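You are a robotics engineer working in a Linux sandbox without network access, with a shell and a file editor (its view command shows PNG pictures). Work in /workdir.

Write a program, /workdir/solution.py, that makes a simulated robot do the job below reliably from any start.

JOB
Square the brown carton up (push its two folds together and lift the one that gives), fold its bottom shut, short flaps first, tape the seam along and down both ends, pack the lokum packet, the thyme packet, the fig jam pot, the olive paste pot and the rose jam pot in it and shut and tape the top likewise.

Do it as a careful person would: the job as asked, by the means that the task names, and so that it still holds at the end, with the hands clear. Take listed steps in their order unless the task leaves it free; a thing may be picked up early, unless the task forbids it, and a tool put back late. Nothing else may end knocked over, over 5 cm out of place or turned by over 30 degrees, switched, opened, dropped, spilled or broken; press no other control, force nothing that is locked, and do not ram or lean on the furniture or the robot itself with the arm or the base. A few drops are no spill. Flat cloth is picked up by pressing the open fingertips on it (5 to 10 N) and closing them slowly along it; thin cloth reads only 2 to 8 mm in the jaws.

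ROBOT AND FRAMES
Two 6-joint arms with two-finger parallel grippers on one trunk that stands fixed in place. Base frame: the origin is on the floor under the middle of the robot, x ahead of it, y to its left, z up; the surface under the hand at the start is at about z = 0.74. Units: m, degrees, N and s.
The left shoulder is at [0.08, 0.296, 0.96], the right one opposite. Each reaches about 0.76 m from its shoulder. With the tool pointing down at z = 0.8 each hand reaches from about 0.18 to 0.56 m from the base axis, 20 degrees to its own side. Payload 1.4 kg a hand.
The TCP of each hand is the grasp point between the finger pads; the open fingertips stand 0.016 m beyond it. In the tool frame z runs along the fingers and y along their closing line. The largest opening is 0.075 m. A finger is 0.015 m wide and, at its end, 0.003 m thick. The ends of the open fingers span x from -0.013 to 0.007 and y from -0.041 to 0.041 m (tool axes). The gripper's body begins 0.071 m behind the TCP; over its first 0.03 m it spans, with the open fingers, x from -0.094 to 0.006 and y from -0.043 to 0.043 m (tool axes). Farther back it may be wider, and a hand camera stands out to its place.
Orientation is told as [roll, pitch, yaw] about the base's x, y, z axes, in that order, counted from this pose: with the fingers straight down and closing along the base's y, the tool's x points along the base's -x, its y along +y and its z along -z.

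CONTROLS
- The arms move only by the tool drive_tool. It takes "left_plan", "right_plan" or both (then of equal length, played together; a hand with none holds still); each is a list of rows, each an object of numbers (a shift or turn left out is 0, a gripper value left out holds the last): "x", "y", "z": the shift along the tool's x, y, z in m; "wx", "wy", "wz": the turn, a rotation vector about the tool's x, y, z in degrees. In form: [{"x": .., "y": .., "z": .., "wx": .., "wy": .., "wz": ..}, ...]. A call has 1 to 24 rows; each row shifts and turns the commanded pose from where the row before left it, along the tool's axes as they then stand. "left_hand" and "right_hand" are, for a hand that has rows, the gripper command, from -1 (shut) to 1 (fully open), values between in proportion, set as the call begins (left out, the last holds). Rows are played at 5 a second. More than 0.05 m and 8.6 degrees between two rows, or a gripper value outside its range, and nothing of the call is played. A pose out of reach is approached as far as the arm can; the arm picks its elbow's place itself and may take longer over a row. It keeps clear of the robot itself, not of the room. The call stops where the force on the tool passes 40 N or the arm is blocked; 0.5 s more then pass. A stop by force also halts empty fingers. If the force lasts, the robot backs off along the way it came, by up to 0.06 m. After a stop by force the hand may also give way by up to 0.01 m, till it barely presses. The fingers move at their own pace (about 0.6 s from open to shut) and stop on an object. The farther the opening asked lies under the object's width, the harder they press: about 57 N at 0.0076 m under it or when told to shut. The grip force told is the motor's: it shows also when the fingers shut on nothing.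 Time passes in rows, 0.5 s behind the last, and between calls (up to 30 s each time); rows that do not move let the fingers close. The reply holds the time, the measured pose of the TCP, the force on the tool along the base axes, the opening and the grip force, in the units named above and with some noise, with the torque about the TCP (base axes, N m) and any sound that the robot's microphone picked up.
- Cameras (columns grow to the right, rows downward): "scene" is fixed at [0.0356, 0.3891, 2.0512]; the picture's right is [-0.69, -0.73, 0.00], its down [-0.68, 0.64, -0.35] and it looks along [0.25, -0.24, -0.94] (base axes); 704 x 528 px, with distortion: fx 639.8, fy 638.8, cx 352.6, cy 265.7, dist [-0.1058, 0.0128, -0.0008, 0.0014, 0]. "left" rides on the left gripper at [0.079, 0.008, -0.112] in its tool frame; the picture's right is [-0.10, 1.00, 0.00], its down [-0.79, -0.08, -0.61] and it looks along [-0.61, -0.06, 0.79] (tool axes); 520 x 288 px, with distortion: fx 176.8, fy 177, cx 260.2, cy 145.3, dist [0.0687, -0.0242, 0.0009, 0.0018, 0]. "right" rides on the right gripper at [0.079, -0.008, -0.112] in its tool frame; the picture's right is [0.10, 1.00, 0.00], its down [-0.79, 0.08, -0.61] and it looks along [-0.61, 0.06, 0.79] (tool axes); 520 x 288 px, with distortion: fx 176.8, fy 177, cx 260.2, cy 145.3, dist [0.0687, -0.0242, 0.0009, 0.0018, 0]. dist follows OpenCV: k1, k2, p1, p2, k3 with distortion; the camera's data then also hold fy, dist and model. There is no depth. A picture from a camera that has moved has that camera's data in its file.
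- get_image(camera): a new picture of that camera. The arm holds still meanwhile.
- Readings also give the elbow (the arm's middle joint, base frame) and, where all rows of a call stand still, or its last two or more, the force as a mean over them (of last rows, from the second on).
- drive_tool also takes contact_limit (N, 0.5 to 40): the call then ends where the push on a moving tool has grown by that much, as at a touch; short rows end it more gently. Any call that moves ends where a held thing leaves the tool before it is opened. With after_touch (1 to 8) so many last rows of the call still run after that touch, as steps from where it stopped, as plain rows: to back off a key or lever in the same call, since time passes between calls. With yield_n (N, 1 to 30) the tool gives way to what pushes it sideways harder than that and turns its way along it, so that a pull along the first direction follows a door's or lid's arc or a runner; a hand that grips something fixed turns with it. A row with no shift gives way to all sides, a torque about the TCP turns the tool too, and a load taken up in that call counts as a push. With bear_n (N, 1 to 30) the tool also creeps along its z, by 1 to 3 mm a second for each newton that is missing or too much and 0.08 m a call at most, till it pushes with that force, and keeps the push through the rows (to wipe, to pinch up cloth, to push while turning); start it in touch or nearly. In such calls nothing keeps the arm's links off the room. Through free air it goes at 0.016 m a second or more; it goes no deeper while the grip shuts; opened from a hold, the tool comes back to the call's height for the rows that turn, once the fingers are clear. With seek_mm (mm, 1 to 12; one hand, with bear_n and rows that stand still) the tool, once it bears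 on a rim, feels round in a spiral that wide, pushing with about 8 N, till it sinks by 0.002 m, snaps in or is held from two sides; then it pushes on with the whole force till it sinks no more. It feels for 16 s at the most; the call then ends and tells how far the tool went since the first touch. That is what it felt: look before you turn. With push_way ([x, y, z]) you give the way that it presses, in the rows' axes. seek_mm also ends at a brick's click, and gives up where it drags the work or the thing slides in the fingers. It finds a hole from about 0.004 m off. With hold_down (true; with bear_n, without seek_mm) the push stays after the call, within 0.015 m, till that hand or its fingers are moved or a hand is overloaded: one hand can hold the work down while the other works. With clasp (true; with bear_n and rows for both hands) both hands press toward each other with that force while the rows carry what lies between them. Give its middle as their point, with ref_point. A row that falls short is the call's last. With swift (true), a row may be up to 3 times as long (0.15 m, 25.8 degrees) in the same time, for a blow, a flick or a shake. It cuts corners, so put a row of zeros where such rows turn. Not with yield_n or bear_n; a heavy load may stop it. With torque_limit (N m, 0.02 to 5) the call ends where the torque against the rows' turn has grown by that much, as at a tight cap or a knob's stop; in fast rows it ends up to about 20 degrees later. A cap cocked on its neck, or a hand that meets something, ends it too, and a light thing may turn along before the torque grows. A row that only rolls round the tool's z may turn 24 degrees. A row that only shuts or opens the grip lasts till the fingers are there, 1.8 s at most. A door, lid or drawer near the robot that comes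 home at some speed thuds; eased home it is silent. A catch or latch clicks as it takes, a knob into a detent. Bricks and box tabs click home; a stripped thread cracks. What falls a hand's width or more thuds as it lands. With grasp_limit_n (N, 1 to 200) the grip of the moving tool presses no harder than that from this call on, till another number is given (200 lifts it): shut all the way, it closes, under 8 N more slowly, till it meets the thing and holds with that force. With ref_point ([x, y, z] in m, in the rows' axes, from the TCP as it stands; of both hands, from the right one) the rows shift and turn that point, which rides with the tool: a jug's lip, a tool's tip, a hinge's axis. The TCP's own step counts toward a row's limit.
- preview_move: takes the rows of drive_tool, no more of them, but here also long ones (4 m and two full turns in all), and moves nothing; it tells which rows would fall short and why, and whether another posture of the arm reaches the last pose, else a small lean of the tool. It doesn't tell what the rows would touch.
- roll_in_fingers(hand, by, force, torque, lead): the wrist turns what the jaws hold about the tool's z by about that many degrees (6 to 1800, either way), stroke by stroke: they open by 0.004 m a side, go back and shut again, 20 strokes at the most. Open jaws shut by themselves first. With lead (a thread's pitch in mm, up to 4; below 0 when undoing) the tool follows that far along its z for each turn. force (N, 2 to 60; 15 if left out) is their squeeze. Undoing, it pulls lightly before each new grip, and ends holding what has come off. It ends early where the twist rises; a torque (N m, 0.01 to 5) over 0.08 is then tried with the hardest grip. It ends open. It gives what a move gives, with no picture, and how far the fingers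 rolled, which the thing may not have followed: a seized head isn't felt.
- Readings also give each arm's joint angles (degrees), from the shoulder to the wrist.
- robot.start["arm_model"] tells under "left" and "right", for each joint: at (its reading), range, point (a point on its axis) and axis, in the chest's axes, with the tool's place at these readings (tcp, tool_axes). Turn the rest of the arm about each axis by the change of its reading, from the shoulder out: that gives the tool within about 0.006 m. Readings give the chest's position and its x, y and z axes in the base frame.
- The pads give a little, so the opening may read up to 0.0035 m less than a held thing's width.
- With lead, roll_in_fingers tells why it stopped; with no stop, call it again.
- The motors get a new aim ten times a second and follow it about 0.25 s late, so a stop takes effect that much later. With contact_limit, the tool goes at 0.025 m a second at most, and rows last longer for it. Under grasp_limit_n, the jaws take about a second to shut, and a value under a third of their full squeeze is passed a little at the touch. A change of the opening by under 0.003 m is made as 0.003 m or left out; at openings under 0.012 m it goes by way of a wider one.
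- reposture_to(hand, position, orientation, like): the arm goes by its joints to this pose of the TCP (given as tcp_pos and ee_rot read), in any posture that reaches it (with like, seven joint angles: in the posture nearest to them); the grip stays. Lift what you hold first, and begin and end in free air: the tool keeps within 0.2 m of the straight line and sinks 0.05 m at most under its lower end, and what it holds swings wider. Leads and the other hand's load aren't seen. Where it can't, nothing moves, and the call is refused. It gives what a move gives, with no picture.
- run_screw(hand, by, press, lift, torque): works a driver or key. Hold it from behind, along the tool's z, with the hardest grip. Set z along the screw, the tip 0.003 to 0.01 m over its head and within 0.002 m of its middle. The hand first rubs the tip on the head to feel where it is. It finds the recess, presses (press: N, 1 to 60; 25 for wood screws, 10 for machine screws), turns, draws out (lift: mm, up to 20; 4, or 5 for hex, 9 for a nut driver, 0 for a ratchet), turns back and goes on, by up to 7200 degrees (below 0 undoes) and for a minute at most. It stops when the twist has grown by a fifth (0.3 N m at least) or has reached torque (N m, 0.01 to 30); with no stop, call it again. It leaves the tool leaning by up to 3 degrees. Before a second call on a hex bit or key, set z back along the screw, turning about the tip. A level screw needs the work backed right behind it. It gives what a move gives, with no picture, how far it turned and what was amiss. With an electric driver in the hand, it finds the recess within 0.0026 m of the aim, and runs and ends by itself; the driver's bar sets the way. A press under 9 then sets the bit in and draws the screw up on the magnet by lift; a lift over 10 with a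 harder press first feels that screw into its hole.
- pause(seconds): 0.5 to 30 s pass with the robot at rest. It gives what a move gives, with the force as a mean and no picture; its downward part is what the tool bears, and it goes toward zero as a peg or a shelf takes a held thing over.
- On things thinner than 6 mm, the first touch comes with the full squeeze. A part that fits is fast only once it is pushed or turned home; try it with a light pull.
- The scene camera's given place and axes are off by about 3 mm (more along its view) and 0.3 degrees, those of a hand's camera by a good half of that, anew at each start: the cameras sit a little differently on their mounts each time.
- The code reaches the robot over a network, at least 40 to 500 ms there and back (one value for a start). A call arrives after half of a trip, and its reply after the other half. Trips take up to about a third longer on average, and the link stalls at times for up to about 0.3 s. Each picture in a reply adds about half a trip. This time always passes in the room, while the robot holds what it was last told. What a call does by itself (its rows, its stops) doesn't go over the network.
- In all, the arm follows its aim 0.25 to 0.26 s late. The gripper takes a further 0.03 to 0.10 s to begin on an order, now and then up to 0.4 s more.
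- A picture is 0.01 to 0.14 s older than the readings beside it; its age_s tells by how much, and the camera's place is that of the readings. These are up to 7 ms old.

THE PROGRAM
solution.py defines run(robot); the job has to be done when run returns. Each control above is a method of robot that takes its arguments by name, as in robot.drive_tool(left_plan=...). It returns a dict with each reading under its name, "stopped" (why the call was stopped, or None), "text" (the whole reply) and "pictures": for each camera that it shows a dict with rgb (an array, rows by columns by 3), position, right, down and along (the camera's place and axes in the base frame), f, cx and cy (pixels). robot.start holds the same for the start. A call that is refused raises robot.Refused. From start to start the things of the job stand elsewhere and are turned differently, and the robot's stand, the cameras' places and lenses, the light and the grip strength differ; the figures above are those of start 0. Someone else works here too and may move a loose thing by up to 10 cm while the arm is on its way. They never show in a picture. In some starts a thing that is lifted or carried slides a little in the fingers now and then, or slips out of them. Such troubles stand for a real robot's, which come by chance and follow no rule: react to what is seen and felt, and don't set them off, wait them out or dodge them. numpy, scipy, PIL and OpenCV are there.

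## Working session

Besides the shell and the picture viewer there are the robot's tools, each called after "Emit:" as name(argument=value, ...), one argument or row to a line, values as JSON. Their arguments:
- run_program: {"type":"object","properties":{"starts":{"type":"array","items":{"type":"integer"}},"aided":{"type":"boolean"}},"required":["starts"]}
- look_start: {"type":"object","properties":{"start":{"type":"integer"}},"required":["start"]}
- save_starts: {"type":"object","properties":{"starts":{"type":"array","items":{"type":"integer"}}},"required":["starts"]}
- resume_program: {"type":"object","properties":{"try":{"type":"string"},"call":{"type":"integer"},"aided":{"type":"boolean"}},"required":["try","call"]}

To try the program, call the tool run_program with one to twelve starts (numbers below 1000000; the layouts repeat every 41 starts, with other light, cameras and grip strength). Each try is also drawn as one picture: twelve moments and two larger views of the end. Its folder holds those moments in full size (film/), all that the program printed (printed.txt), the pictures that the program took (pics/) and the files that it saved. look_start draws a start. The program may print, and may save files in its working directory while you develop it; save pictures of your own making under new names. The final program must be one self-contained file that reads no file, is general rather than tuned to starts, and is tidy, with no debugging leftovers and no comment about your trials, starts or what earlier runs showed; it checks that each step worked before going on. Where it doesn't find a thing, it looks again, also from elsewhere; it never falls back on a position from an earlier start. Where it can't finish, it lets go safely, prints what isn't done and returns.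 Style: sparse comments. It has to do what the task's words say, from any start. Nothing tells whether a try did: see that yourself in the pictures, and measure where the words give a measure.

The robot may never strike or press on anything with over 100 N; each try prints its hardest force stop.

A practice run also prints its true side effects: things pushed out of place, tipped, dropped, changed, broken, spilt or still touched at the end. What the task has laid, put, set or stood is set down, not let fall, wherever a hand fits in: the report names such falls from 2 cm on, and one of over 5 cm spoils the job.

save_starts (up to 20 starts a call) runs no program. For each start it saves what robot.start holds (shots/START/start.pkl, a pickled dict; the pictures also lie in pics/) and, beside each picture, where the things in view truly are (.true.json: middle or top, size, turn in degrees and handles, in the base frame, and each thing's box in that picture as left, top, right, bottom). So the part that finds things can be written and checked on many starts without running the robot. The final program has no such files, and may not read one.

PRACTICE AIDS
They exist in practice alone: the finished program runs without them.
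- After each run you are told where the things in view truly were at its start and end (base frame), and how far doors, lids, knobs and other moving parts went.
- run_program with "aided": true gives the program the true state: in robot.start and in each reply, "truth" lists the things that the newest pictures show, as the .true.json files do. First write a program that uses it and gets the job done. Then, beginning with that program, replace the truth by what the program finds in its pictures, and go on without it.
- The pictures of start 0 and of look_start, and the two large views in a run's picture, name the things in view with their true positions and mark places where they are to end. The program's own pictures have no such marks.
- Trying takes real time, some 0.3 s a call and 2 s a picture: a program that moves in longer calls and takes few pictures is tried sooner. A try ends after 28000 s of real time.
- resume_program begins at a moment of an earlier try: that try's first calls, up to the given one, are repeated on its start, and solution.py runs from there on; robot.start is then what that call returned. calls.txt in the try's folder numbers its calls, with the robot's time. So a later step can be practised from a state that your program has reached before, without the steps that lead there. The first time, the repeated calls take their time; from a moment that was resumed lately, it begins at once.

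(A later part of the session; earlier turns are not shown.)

View /workdir/v/a.png

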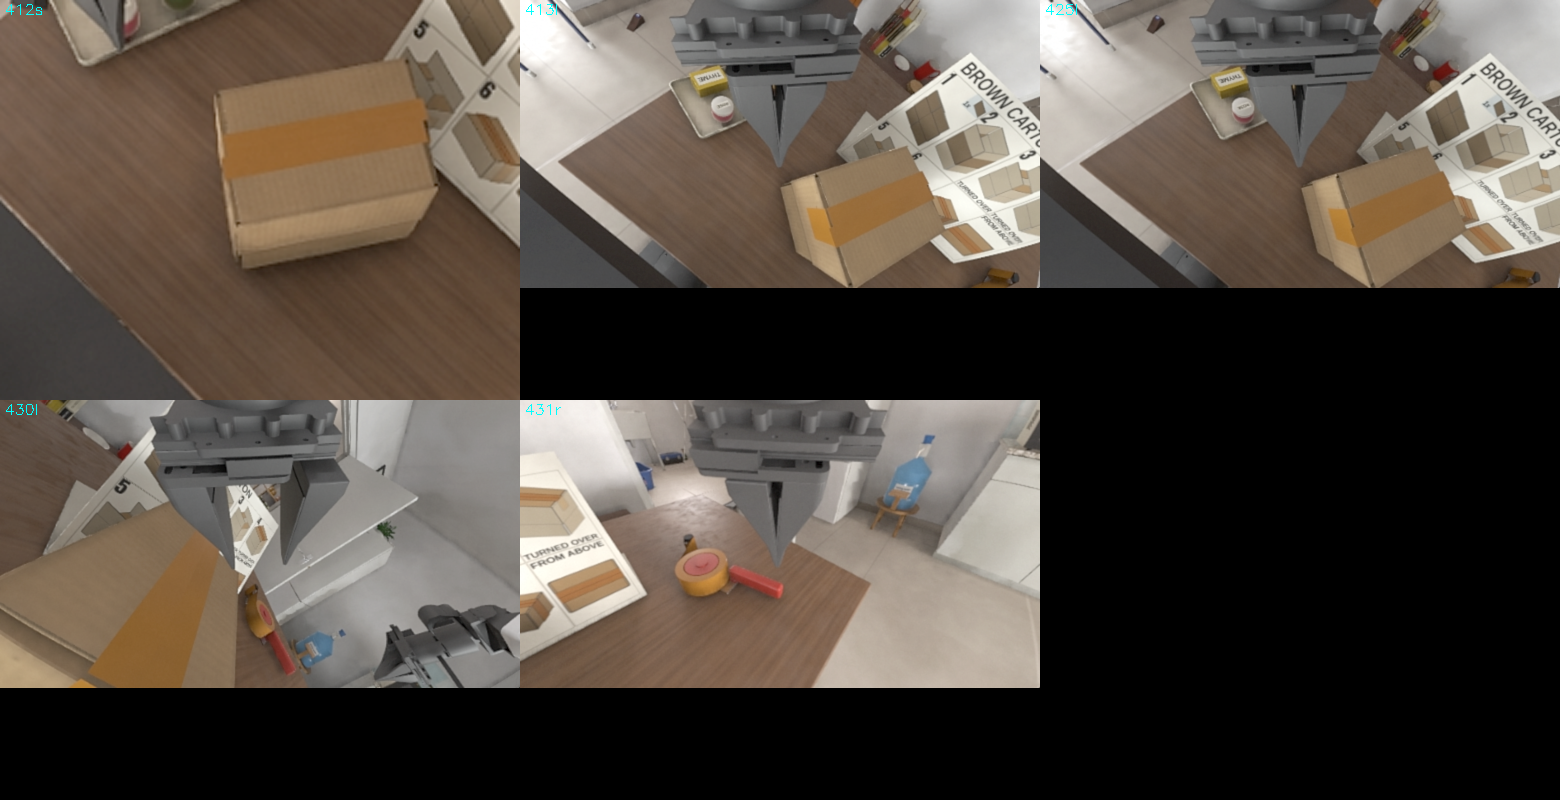

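```bash
cd /workdir && ls && wc -l core.py carton.py plan.py sight.py eyes.py room.py work.py table.py steps.py
```

```text
__pycache__
base.py
build.py
cal
carton.py
carton_old.py
core.py
dev.py
devjob.py
dry.py
ed.py
eyes.py
fitflat.py
harness.py
job.py
kin.py
lab.py
layouts.pkl
lg.sh
lq.sh
old
pics
plan.py
pn.py
poseerr.pkl
pv.py
room.py
runs
shots
sight.py
solution.py
start0
steps.py
stub.py
t
t.py
table.py
truecam.py
v
work.py
   405 core.py
    59 carton.py
   102 plan.py
   312 sight.py
   133 eyes.py
   235 room.py
   323 work.py
   310 table.py
   814 steps.py
  2693 total
```

```bash
cd /workdir && cat steps.py
```

```text
from table import *

# ---------------------------------------------------------------- the job

def finger_at(point, R, width):
    """The pose that has the end of the lower finger at the point."""
    return tip_at(point, R, V(-0.001, -np.sign(R[2, 1]) * (width / 2 + 0.002), 0.016))


def flap_push(hinge, tool, angle, force=0, gap=0, radius=0.058, along=0, way=1):
    """The fingertips on a flap, to fold it in (way 1) or out (way -1). One that leans out is first pushed level."""
    face = hinge @ Pose(ry(angle) @ V(0, 0, FLAP), ry(max(angle, 0) if way > 0 else angle))
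    return Aim(tip_at(face @ V(-CARD / 2 - way * (0.0065 + gap), along, radius - FLAP), tool), way * force * face.R[:, 0])


def flap_grip(carton, along, lean, flip):
    """The tool pinching the front flap."""
    flap = carton.hinge('front') @ Pose(R=ry(carton.flaps['front'] if carton.flaps['front'] > 12 else -3))
    return flap @ tip_at(V(-CARD / 2, along, FLAP - 0.025), rx(lean) @ rz(90 * flip) @ DOWN)


def gun_at(frame, y, z, lean, tilt=0):
    """The gun with its roller over the seam, its handle leaning the way it goes."""
    R = ry(tilt) @ -np.column_stack([V(0, sind(lean), cosd(lean)), V(0, cosd(lean), -sind(lean)), X])
    return frame @ Pose(V(0, y, z) - R @ ROLLER, R)


SIDE_GRIPS = {'left': (0.05, -45, -1), 'right': (-0.05, 40, 1)}
FLAP_GRIPS = {'left': list(product((0, 0.03), range(-60, -19, 10), [-1])), 'right': list(product((-0.04, 0, 0.04), range(-40, 41, 10), (1, -1)))}
MISHAPS = (Trouble, LookupError, ValueError, cv2.error)
OTHER = {'left': 'right', 'right': 'left'}
SHORT = {'left': 'near', 'right': 'far'}
# Where the hand lets go of each good, across and along the carton.
SLOTS = {'lokum packet': (0.029, 0.033), 'thyme packet': (-0.029, 0.036), 'fig jam pot': (0, -0.02),
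         'olive paste pot': (0.03, -0.064), 'rose jam pot': (-0.03, -0.064)}
SPARE_SLOTS = list(product((-0.03, 0.03), (0.033, -0.012, -0.064)))


def slot_lean(slot):
    return np.interp(slot[1], (-0.064, -0.02, 0.033), (30, 15, 3))


class Job(Tidier):
    ledge, begun, packed = 0.0045, (), ()

    def pin(self):
        """Pins the edge of the flat carton's lower layer, which stands out a little. False if the finger missed it."""
        def at(x, z):
            point = self.carton.frame @ V(x, 0.068, z)
            slope = np.clip((point[0] - 0.188) / 0.185, 0.3, 0.53)
            return finger_at(point, self.carton.frame.R @ axes(V(slope, 0, -np.sqrt(1 - slope ** 2)), x=Y), 0.002)

        def height():
            return (self.left.pose @ finger_at(V(0, 0, 0), self.left.pose.R, 0.002).inv()).p[2] - TABLE

        self.approach('left', [0], lambda _: [at(-0.135, 0.045)], 0, self.see)
        self.reach('left', at(-0.14, 0.015))
        self.move('left', at(-0.138, 0), Aim(at(-0.138, 0), -10 * Z), speed=0.03, wait=1)
        table = height()
        z = table + 0.005
        self.move('left', Aim(at(-0.138, 0), -Z), at(-0.136, z), at(-0.123, z), speed=0.03, wait=1)
        hs = [height() - table]
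        while height() < table + self.ledge and z < table + 0.016:
            z += 0.0012
            self.move('left', at(-0.122, z), wait=1)
            hs.append(height() - table)
        self.move('left', at(-0.114, z), speed=0.03, wait=1)
        hs.append(height() - table)
        self.move('left', Aim(at(-0.114, z - 0.003), 2 * self.carton.frame.R[:, 0] - 10 * Z), speed=0.03, wait=1)
        layers = round((height() - table) / CARD)
        self.note('pin', table, *hs, height() - table)
        self.ledge -= 0.0013 * np.sign(layers - 1)
        return layers == 1

    def open_flat(self):
        """Lifts the far fold while the lower layer is pinned, and bends the walls well past square."""
        def under(y, z):
            return finger_at(frame @ V(-0.105, y, z), frame.R @ rz(np.interp(y, (-0.12, 0), (0, 15))) @ axes(Y - Z, x=-X), 0.075)

        def lift(angle, force):
            normal = V(0, sind(angle), cosd(angle))
            return Aim(under(*(V(0, -0.03, 0.0035) + 0.123 * V(0, -cosd(angle), sind(angle)) - 0.005 * normal)[1:]), force * frame.R @ normal)

        frame = self.carton.frame
        self.travel('right', under(-0.2, 0.06), 0.075)
        if pinned := self.pin():
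            frame = self.carton.frame
            self.move('right', under(-0.2, 0.06), under(-0.195, 0.014), speed=0.08)
            self.move('right', Aim(under(-0.19, 0), -Z), Aim(under(-0.158, 0), frame.R[:, 1] - 0.5 * Z), speed=0.03, wait=1)
            self.move('right', *[lift(angle, 2) for angle in (8, 17, 30)], speed=0.03)
            self.move('right', *[lift(angle, 2.5) for angle in range(45, 121, 15)], speed=0.06, wait=8)
            self.move('right', lift(100, 1), lift(80, 1), lift(60, 0), lift(40, 0), lift(40, 0).pose + frame.R @ V(-0.02, -0.05, 0.05), speed=0.07)
            self.carton = self.carton.but(angle=55, keep='front')
        pose = self.left.aim.pose
        self.move('left', pose, pose + frame.R @ V(-0.012, 0, 0.02), pose + frame.R @ V(-0.05, 0.04, 0.1), speed=0.1)
        self.see(loose=['angle'] if pinned else [])

    def stand_up(self):
        """Hooks the upper flap of the lying carton, pinches it and stands the carton up by it."""
        def at(frame, point, pitch, width=0):
            R = ry(pitch) @ axes(V(cosd(3), sind(3), 0), y=-Z)
            return frame @ tip_at(point + 0.026 * ry(pitch)[:, 0], R, V(-0.003, width / 2, 0.016))

        def hook(pitch, raised=0, width=0.05, shift=(-0.05, 0, -0.008)):
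            edge = self.carton.hinge('back') @ V(-CARD / 2, 0, FLAP)
            point = tall * X + ry(raised) @ V(-tall, 0, edge[2] - TABLE)
            return at(on_table(*edge[:2], self.carton.place[2]), point + shift, pitch, width)

        tall = WALL + 2 * FLAP
        goal = on_table(self.fold_spot[0] + 0.025, self.fold_spot[1], 0)
        pitch = self.approach('right', range(25, 56, 3), lambda pitch: [hook(pitch)], 0.05, self.see, cost=float, ample=5)
        self.reach('right', hook(pitch))
        self.move('right', hook(pitch, shift=-0.008 * Z), speed=0.06)
        self.move('right', hook(pitch, 3, 0.022, 0), hook(25, 12, 0.022, 0), speed=0.07, grip={'right': 0.022})
        self.move('right', start := hook(25, 20, 0, 0), speed=0.07, grip={'right': 0}, wait=1, grasp_limit_n=200)
        if self.right.width < 0.001:
            raise Trouble('the flap of the lying carton is not to be taken')
        end = at(goal, tall * Z, 84)
        upright = Carton('open', [*place_of(goal), self.carton.angle, 0, 0, 0, 0])
        self.or_else = [self.carton]
        self.carton = upright.but(upright.place + (goal.p + 0.018 * X - upright.hinge('back').p) * V(1, 1, 0))
        self.move('right', *[start.toward(end, t) + (0.008 + 0.03 * sind(180 * t) + 0.012 * (t < 1)) * Z for t in (0.25, 0.5, 0.75, 1)], wait=1)
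        self.move('right', Aim(end, -1.0 * Z), speed=0.04, wait=1)
        self.move('right', end + 0.002 * Z, wait=1, grip={'right': 0.012})
        self.rig.jaws('right', 0.045)
        self.move('right', end + V(-0.015, 0, 0.045), end + V(-0.04, -0.15, 0.04))
        self.see(loose=['angle'])

    def square_up(self):
        for _ in range(9):
            if self.carton.stance != 'lying':
                return
            if self.carton.angle < 40:
                self.place_flat()
                self.open_flat()
            else:
                self.park('left')
                self.stand_up()
        raise Trouble('the flat carton does not open')

    def flap_aims(self, goal, grip):
        poses = [flap_grip(self.carton.but(place), *grip) for place in (self.carton.place, self.carton.place if goal is None else goal)]
        return [back(poses[0], 0.025) + 0.03 * Z, *poses, back(poses[1], 0.025) + 0.03 * Z]

    def take_flap(self, hand, grips, goal=None):
        """Pinches the front flap, in a way that reaches the goal too."""
        aims = partial(self.flap_aims, goal)
        for _ in range(3):
            grip = self.approach(hand, grips, aims, 0.04, self.see, cost=lambda grip: 0.1 * abs(grip[1]) + 100 * abs(grip[0]))
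            self.move(hand, *aims(grip)[:2], speed=0.08)
            if self.rig.jaws(hand, 0, 40) > 0.001:
                self.move(hand, Aim(aims(grip)[1], -1.5 * Z))
                return grip
            self.leave_flap(hand)
        raise Trouble('the front flap is not to be taken')

    def leave_flap(self, hand):
        pose = self.arms[hand].aim.pose
        self.move(hand, pose)
        self.rig.jaws(hand, 0.035)
        self.move(hand, back(pose, 0.025) + 0.03 * Z, speed=0.1)

    def lead(self, hand, grip, goal):
        """Slides the carton to a place by the flap that the hand holds."""
        way = [self.carton.but(place) for place in np.linspace(self.carton.place, goal, 4)]
        self.follow(0.09, **{hand: [Aim(flap_grip(carton, *grip), -1.5 * Z) for carton in way[1:] + way[-1:]]})
        self.carton = way[-1]

    def is_at(self, place, slack=1):
        miss = place - self.carton.place
        return np.hypot(*miss[:2]) < 0.01 * slack and abs(miss[2]) < 3 * slack

    def shift(self, goal, slack=1):
        """Slides the standing carton to a place, with as many grips as that takes."""
        def handy(choice):
            hand, aims = choice[1], partial(self.flap_aims, self.carton.place + choice[0] * miss)
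            return max(self.margin(hand, aims(grip), 0.04, self.space(skip=['carton'])) for grip in FLAP_GRIPS[hand])

        for attempt in range(6):
            if self.is_at(goal, slack + 0.3 * attempt):
                return
            miss = goal - self.carton.place
            share, hand = max(product((1, 0.5, 0.25), SIDE), key=lambda choice: min(handy(choice), 10))
            stage = self.carton.place + share * miss
            self.park(OTHER[hand])
            self.lead(hand, self.take_flap(hand, FLAP_GRIPS[hand], stage), stage)
            self.leave_flap(hand)
            self.see('scene', hand)
        raise Trouble('the carton does not get to its place')

    def fold_short(self, hand):
        """Pushes a short flap in with both open fingers, which squares the walls too, and creases it."""
        def push(angle, force=0, gap=0):
            hinge = square.hinge(wall)
            lean, spin = np.interp(angle, (0, 120, 150), ((45, 34, 27), (32, 25, 24))[hand == 'right']), (3, 8)[hand == 'right']
            tool = turn(SIDE[hand] * spin * hinge.R @ ry(angle)[:, 0]) @ hinge.R @ leaning(0, lean)
            radius, along = np.interp(angle, (0, 90), (0.051, 0.058)), -SIDE[hand] * np.interp(angle, (30, 75), (0.012, 0.002))
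            return flap_push(hinge, tool, angle, force, gap, radius, along)

        wall = SHORT[hand]
        for _ in range(3):
            square, start = self.carton.but(angle=90, keep='front'), np.clip(self.carton.flaps[wall] - 15, 0, 40)
            gap = 0.025 + 0.1 * max(0, cosd(self.carton.angle) / sind(self.carton.angle)) * (hand == 'right')
            self.travel(hand, push(start, 0, gap), 0.075)
            self.move(hand, push(start, 0, gap - 0.02), push(start, 2), *[push(angle, 4.5) for angle in (15, 30, 45) if angle > start], speed=0.06)
            self.move(hand, *[push(angle, 4.5) for angle in range(60, 121, 15)], speed=0.06, grip={hand: 0.05})
            self.sweep({hand: push}, (130, 138, 144, 144), lambda _: 5, 7.5)
            self.note('crease', wall)
            self.robot.pause(seconds=15)
            self.move(hand, *map(push, (120, 100, 80)), push(50, 0, 0.02), push(50, 0, 0.02).pose + 0.03 * SIDE[hand] * square.frame.R[:, 1] + 0.04 * Z, speed=0.1)
            self.carton = square.but(**{wall: 88})
            self.see(loose=['angle', wall])
            if self.carton.flaps[wall] > 70:
                return
        raise Trouble(f'the {wall} short flap does not stay folded')

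    def check_flap(self, wall, angle):
        """Sees how a long flap has settled; if not near this angle, once more from elsewhere."""
        self.carton = expected = self.carton.but(**{wall: angle})
        with suppress(Trouble):
            self.see('scene', 'left', loose=[wall])
        if self.carton is expected or abs(self.carton.flaps[wall] - angle) > 12:
            self.carton = expected
            self.look_over([wall])

    def bend_long(self, wall, most, lean, dwell):
        """Folds a long flap by its corner, pressing down so that the carton stays, and lets the crease set."""
        def at(angle, force=0, out=0):
            flap = self.carton.hinge(wall) @ Pose(R=ry(angle))
            return Aim(back(flap @ tip_at(V(-CARD / 2, 0.076 * side, 0.053), rx(-lean * side) @ rz(-90 * side) @ DOWN), out), -force * Z)

        side, rest = 1 if wall == 'front' else -1, 0.56 * most
        for _ in range(4):
            self.approach('left', [0], lambda _: [at(self.carton.flaps[wall], out=0.045)], 0.035, lambda: self.see('scene', 'left'))
            angle = self.carton.flaps[wall]
            self.move('left', at(angle, out=0.045), at(angle), speed=0.07, wait=1)
            if self.rig.jaws('left', 0, 200) > 0.001:
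                self.move('left', at(angle, 7), *[at(step, 7) for step in range(most % 13, most + 1, 13) if step > angle], speed=0.06, spin=25)
                self.note('crease', wall)
                self.robot.pause(seconds=dwell)
                self.move('left', at((most + rest) / 2, 4), at(angle := rest))
            self.rig.jaws('left', 0.03)
            self.move('left', at(angle, out=0.05), speed=0.08)
            self.check_flap(wall, 0.92 * angle)
            if self.carton.flaps[wall] > rest - 12:
                return
        raise Trouble(f'the {wall} long flap does not bend')

    def fold_back_flap(self):
        """The right hand holds both short flaps down till the back flap lies on them."""
        def push(angle, force=0, gap=0):
            tool = self.carton.frame.R @ leaning(-145, 55) @ rz(-70)
            return flap_push(self.carton.hinge('back'), tool, angle, force, gap, np.interp(angle, (25, 88), (0.062, 0.049)), -0.005)

        def hold(up, force=0, aside=0):
            return Aim(self.carton.frame @ tip_at(V(-0.043 - 0.1 * max(up, 0), -aside, self.carton.rim + up), leaning(0, 14)), -force * Z)

        self.approach('right', [0], lambda _: [hold(0.085, aside=0.008)], 0.075, lambda: self.see('scene', 'right'))
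        self.reach('right', hold(0.04, aside=0.008).pose, speed=0.08)
        self.move('right', hold(0.012, 1), hold(-0.009, 3.5), speed=0.05)
        self.carton = self.carton.but(far=96, near=96)
        if self.carton.flaps['back'] < 18:
            self.bend_long('back', 52, 63, 1)
        start = self.carton.flaps['back']
        self.approach('left', [0], lambda _: [push(start - 2, 0, 0.02)], 0, lambda: self.see('scene', 'left'))
        self.move('left', push(start - 2, 0, 0.02), push(start), speed=0.05)
        angles = [angle for angle in (36, 50, 65, 78, 88, 88) if angle > start]
        if self.sweep({'left': push}, angles, lambda angle: np.interp(angle, (25, 55, 90), (0, 4, 6.5)), 10, {'right': hold(-0.009, 3.5)}):
< truncated lines 269-544 >
..., y, z), leaning(90 + 90 * side + option[0], 78) @ rz(option[1]), point)
            return Aim(self.carton.frame @ pose, -side * force * self.carton.frame.R[:, 0], point)

        def aims(hand, option, stages=1):
            return [pivot(hand, option, *at) for y, z, top in grips[:stages] for at in ((y, z, 0.025), (y, z), (y - 0.02, top), (y - 0.02, 0.103, 0.025))]

        def both(*way, **options):
            self.rig.move(**{hand: [pivot(hand, chosen[hand], *at) for at in way] for hand in SIDE}, **options)
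            self.note('tips', way[-1])

        def space():
            return self.space(skip=['carton'], more=[(self.carton.frame @ Pose((0, 0, 0.15)), V(WIDE / 2 - 0.002, LONG / 2 + 0.05, 0.16))])

        first = self.carton.stance == 'open'
        grips = [(0.04, 0.115, 0.2), (0.07, 0.1035, 0.172)] if first else [(0.057, 0.1035, 0.172)]
        (y, z, top), chosen, options = grips[0], {}, list(product((0, 5, 10, 15, 20), (0, -15, 15)))
        square = [option for option in options if option[0] <= askew]
        if first and not all(self.choose(hand, square, partial(aims, hand, stages=2), 0, space()) for hand in SIDE):
            self.nudge(self.turn_spot)
            self.park('left')
            self.park('right')
        for hand in SIDE:
            chosen[hand] = self.approach(hand, options, partial(aims, hand), 0, lambda: self.see('scene', hand), space=space(),
                                         cost=lambda option: 0.25 * abs(option[0] - 5) + 0.1 * abs(option[1]), ample=10)
        self.note('chosen', chosen)
        for hand in SIDE:
            self.reach(hand, pivot(hand, chosen[hand], y, z, 0.012).pose)
        both((y, z, 0.002), (y, z, 0, force), speed=0.04, wait=1)
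        both((y - 0.01, z + 0.04, 0, force), (y - 0.02, top, 0, force), speed=0.06, wait=10)
        both((y - 0.02, top - 0.05, 0, force), (y - 0.02, 0.103, 0, force), speed=0.05)
        both((y - 0.02, 0.103), (y - 0.02, 0.106, 0.025), speed=0.05)
        ends = (('tipped', 0.013), ('open', -0.02), ('sealed', 0.06)) if first else (('sealed', 0.037), ('tipped', -0.02))
        self.carton, *self.or_else = [Carton(stance, [*place_of(self.carton.frame @ Pose(along * Y))[:2], self.carton.place[2],
                                                      *((93, 0, 0, 0, 0) if stance == 'sealed' else (87, 90, 90, 90, 90))]) for stance, along in ends]
        self.see()

    def turn_over(self):
        for attempt, force in enumerate((5, 5, 4, 6, 3.5, 5)):
            if self.carton.stance != 'sealed':
                self.tip_over(force, 5 if attempt else 15)
        if self.carton.stance != 'sealed':
            raise Trouble('the carton does not turn over')

    def splay(self):
        """Bends the short flaps outward, to make room for the hand."""
        def push(hand, angle, force=0, gap=0):
            azimuth, leans = ((-90, (17, 3)), (-30, (np.interp(self.pack_spot[0], (0.37, 0.395), (12, 18)), 25)))[hand == 'right']
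            tool = self.carton.frame.R @ leaning(azimuth, np.interp(-angle, (0, 70), leans))
            return flap_push(self.carton.hinge(SHORT[hand]), tool, angle, force, gap, np.interp(-angle, (0, 40), (0.054, 0.048)), way=-1)

        for hand in SIDE:
            self.approach(hand, [0], lambda _: [push(hand, 0, 0, 0.012).pose + 0.04 * Z], 0, lambda: self.see('scene', hand))
        self.rig.move(**{hand: [push(hand, 0, 0, 0.012).pose + 0.04 * Z, push(hand, 0, 0, 0.012), push(hand, 0)] for hand in SIDE}, speed=0.07)
        self.sweep({hand: partial(push, hand) for hand in SIDE}, range(-10, -71, -15), lambda angle: np.interp(-angle, (0, 20, 70), (0, 3, 4.5)), 7)
        self.robot.pause(seconds=6)
        self.rig.move(**{hand: [push(hand, -55), push(hand, -25), push(hand, -25).pose + 0.05 * Z] for hand in SIDE}, speed=0.1)
        self.carton = self.carton.but(near=-39, far=-39)
        self.see(loose=['near', 'far'])

    def make_ready(self):
        """Has the carton stand wide open where the left hand reaches into it."""
        for _ in range(4):
            wide = max(self.carton.flaps['near'], self.carton.flaps['far']) < -22
            self.shift(self.pack_spot, 1 + 0.8 * wide)
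            if wide:
                return self.park('right')
            self.splay()
        raise Trouble('the short flaps do not stay out of the way')

    def picks(self, name, skip):
        """The ways to pick a good for packing, as `choose` takes them."""
        def aims(option):
            pose = good_grip(name, self.places[name], *option)
            return [back(pose, 0.06), pose, pose + 0.06 * Z]

        return dict(hand='left', options=good_grips(name, self.places[name]), aims=aims, width=2 * GOODS[name][1][1] + 0.024,
                    space=self.space('left', (*skip, 'tray'), TRUNK_AIR), cost=lambda option: 0.3 * abs(option[1] - slot_lean(SLOTS[name])))

    def retrieve(self, name):
        """Stands a fallen good upright where it can be picked; the carton is moved aside for that. One that is stuck in the carton stays there."""
        def footprint(place):
            return box_balls(on_table(*place) + 0.01 * Z, V(0.035, 0.035, 0.001), 0.012)

        def tipping_places(tip):
            places = [V(*self.pack_spot[:2], 0) + shift for shift in product((0, 0.04, -0.03), (0.08, 0.04, 0.12, 0), range(0, 360, 15))]
            clear = self.space(skip=('table', name))
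            return [place for place in places if clear.clearance(footprint(place)).min() > 0 and self.choose(**self.regrip(name, [place], tip, place))][:16]

        for _ in range(7):
            self.look_for(name)
            lie, self.lost[name] = self.lies[name], 0.12
            in_the_way = Space(self.carton.but(self.pack_spot).plates()).clearance(footprint(self.places[name])).min() < 0.01
            if lie == UPRIGHT and (name in self.on_tray() or not in_the_way and self.choose(**self.picks(name, GOODS))):
                return
            if (abs(self.carton.frame.inv() @ V(*self.places[name][:2], TABLE)) < (WIDE / 2, LONG / 2, 1)).all():
                if not self.carry(name, [self.homes[name]]):
                    del self.places[name]
                    return
            elif not self.is_at(aside := self.pack_spot - 0.19 * Y, 3):
                self.shift(aside, 2.5)
                self.park('right')
            elif lie == UPRIGHT:
                if not self.carry(name, [self.homes[name]]):
                    return
            else:
                tips = (84, 68) if GOODS[name][2] else (55,)
                goals = tipping_places(tips[-1])
                if not any(self.carry(name, goals, tip) for tip in (*tips, 0)):
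                    break
        raise Trouble(f'the fallen {name} is not to be set upright')

    def stow(self, name):
        """Sets the good down in the carton: in its own slot, else in a free one, else where it comes to rest lowest."""
        def put(x, y, z, lean):
            return self.carton.frame @ tip_at(V(x, y, z + 2 * half[2] - 0.011), ry(-400 * x) @ leaning(-90, lean), HOLD)

        def discs(x, y):
            return tuple(V(x, y + along) for along in ((0,) if is_round else (0.002, 0.034)))

        def crowding(slot):
            overlaps = [max(0, 0.044 - np.linalg.norm(a - b)) for a in discs(*slot) for b in self.packed]
            return sum(overlaps) + 0.03 * np.linalg.norm(V(*slot) - SLOTS[name])

        def lower(slot):
            (x, y), lean = slot, slot_lean(slot)
            way = [over, put(0, np.clip(y, -0.04, 0), 0.12, max(lean, 15)), put(0.8 * x, y, 0.062, lean)]
            self.move('left', *way, speed=0.08)
            self.reach('left', way[-1], 0.003)
            self.move('left', put(x, y, 0.02, lean), Aim(put(x, y, 0.013, lean), -Z), speed=0.05, wait=1)
            self.note('put', name)
            heights[slot] = (self.left.tip - self.left.aim.pose @ TIP)[2]
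            return way[::-1]

        (_, half, is_round), heights = GOODS[name], {}
        self.travel('left', put(0, -0.03, 0.195, 25))
        self.see('scene', 'left')
        if not self.is_at(self.pack_spot, 3.5):
            raise Trouble('the carton is not in its place for packing')
        over = put(0, -0.03, 0.195, 25)
        for slot in sorted([SLOTS[name], *SPARE_SLOTS], key=crowding)[:5]:
            way_out = lower(slot)
            if heights[slot] < 0.016:
                break
            self.move('left', *way_out, speed=0.12)
        else:
            if min(heights.values()) > 0.04:
                raise Trouble(f'there is no room for the {name} in the carton')
            way_out = lower(min(heights, key=heights.get))
        point = self.left.pose @ HOLD
        self.unload('left')
        self.rig.jaws('left', self.left.width + 0.012)
        self.move('left', *way_out, speed=0.12)
        self.note('left', name)
        self.see('scene', 'left')
        self.packed += discs(*(self.carton.frame.inv() @ point)[:2])

    def pack_good(self, name):
        if name in self.lost and name in self.places:
            self.retrieve(name)
        if name not in self.places:
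            return
        self.make_ready()
        self.lost[name] = 0.12
        self.homes.setdefault(name, self.places[name])
        if self.choose(**self.picks(name, GOODS)) is None and name in self.on_tray():
            self.find_goods(self.places['tray'], self.on_tray())
            self.clear_tray()
        how = self.picks(name, [name] if self.choose(**self.picks(name, [name])) else GOODS)
        self.take_good(name, *how['aims'](self.approach(look=lambda: self.locate(name, 'left'), **how))[:2])
        self.stow(name)

    def fold_top_shorts(self):
        def push(hand, angle, force=0, gap=0):
            lean = np.interp(angle, (-20, 40, 100, 145), (0, 38, 38, 30))
            tool = leaning(-90, lean) if hand == 'left' else ry(-np.interp(self.pack_spot[0], (0.37, 0.395), (12, 23))) @ rx(lean) @ leaning(55, 0)
            return flap_push(self.carton.hinge(SHORT[hand]), self.carton.frame.R @ tool, angle if hand == 'left' else min(angle, 122), force, gap, 0.053)

        start = min(self.carton.flaps['near'], self.carton.flaps['far'])
        for hand in SIDE:
            self.approach(hand, [0], lambda _: [push(hand, start, 0, 0.018)], 0, lambda: self.see('scene', hand))
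        self.rig.move(**{hand: [push(hand, start, 0, 0.018), push(hand, start)] for hand in SIDE}, speed=0.06)
        self.sweep({hand: partial(push, hand) for hand in SIDE}, [*np.arange(start + 12, 135, 18), 142, 150],
                   lambda angle: np.interp(angle - start, (0, 20, 130), (0, 3, 4.5)), 7)
        self.robot.pause(seconds=12)
        self.rig.move(**{hand: [*(push(hand, angle) for angle in (130, 110, 90)), push(hand, 60, 0, 0.01),
                                push(hand, 60, 0, 0.01).pose + 0.04 * Z + 0.02 * SIDE[hand] * self.carton.frame.R[:, 1]] for hand in SIDE}, speed=0.1)
        self.carton = self.carton.but(near=90, far=72)
        self.see(loose=['near', 'far'])
        if min(self.carton.flaps['near'], self.carton.flaps['far']) < 55:
            raise Trouble('the short flaps do not stay folded')

    def put_back(self):
        """The carton makes way for the tray, and after a failure for the hand too."""
        self.slide_gun(self.homes['tape gun'])
        if 'tray' in self.homes:
            home = Space([(on_table(*self.homes['tray']), BULK['tray'])])
            for shift in np.arange(0.05 * bool(self.failed), 0.3, 0.02):
                goal = self.carton.place - shift * Y
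                if home.clearance(box_balls(on_table(*goal), V(WIDE / 2, LONG / 2, 0.001), 0.012)).min() > 0.015:
                    break
            if shift:
                self.drag_shut(goal)
            self.park('right')
            self.slide_tray(self.homes['tray'])
        for hand in SIDE:
            self.park(hand)

    def let_go(self):
        """Eases off, puts down what the hands carry and takes them clear."""
        for hand, arm in self.arms.items():
            if hand in self.taken and not (arm.grips and arm.width > 0.5 * arm.carries):
                name, place, _ = self.taken[hand]
                self.places[name] = V(*(place + arm.tip)[:2] / 2, place[2])
                self.lost[self.unload(hand)] = 0.15 + np.hypot(*(place - arm.tip)[:2]) / 2
            arm.rebase()
            self.move(hand, arm.aim.pose, wait=1)
            if hand in self.taken:
                continue
            if arm.grips:
                self.rig.jaws(hand, arm.width + 0.022)
            self.move(hand, back(arm.aim.pose, 0.04) + 0.04 * Z, speed=0.08)
        for hand in sorted(SIDE, key=self.taken.__contains__):
            if hand in self.taken:
                self.put_down(hand)
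            self.park(hand)

    def recover(self):
        self.let_go()
        if 'unknown' not in self.things:
            self.look_over(() if min(self.carton.flaps.values()) > 85 else ('angle', *WALLS))
            if 'tape gun' in self.lost:
                self.watch('right', ring(V(*self.places['tape gun'][:2], TABLE), 0.7 * self.lost['tape gun'], 0.03), 0.35)
                self.locate('tape gun', 'right', radius=self.lost['tape gun'])
                del self.lost['tape gun']
            self.park('left')

    def do(self, step):
        """Does a step; after a mishap it lets go, looks at how things stand and goes on from there."""
        mishaps, self.failed = 0, []
        while True:
            try:
                if mishaps:
                    self.recover()
                return step()
            except MISHAPS + (self.robot.Refused,) as trouble:
                self.note('trouble', trouble)
                mishaps += 0.4 if isinstance(trouble, Slipped) else 1
                self.failed += [self.tried] * (not isinstance(trouble, Slipped))
                if mishaps >= 4:
                    raise Trouble(trouble) from trouble

    def note(self, *words):
        pass


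def run(robot):
    job = Job(robot)
    steps = [(job.look_round, 'finding the things'), (job.clear_tray, 'making room'), (job.square_up, 'squaring the carton up'),
             (job.fold_bottom_shorts, 'the short bottom flaps'), (job.fold_longs, 'the long bottom flaps'), (job.tape, 'taping the bottom'),
             (job.turn_over, 'turning the carton over'), *((partial(job.pack_good, name), f'packing the {name}') for name in SLOTS),
             (job.fold_top_shorts, 'the short top flaps'), (job.fold_longs, 'the long top flaps'), (job.tape, 'taping the top'),
             (job.put_back, 'putting the tape gun and the tray back')]
    for done, (step, _) in enumerate(steps):
        try:
            job.do(step)
        except Trouble as trouble:
            with suppress(*MISHAPS, robot.Refused):
                job.let_go()
            print(f'Stopped: {trouble}. Not done: ' + ', '.join(what for _, what in steps[done:]) + '.')
            return
    print('The carton is packed and taped.')
```

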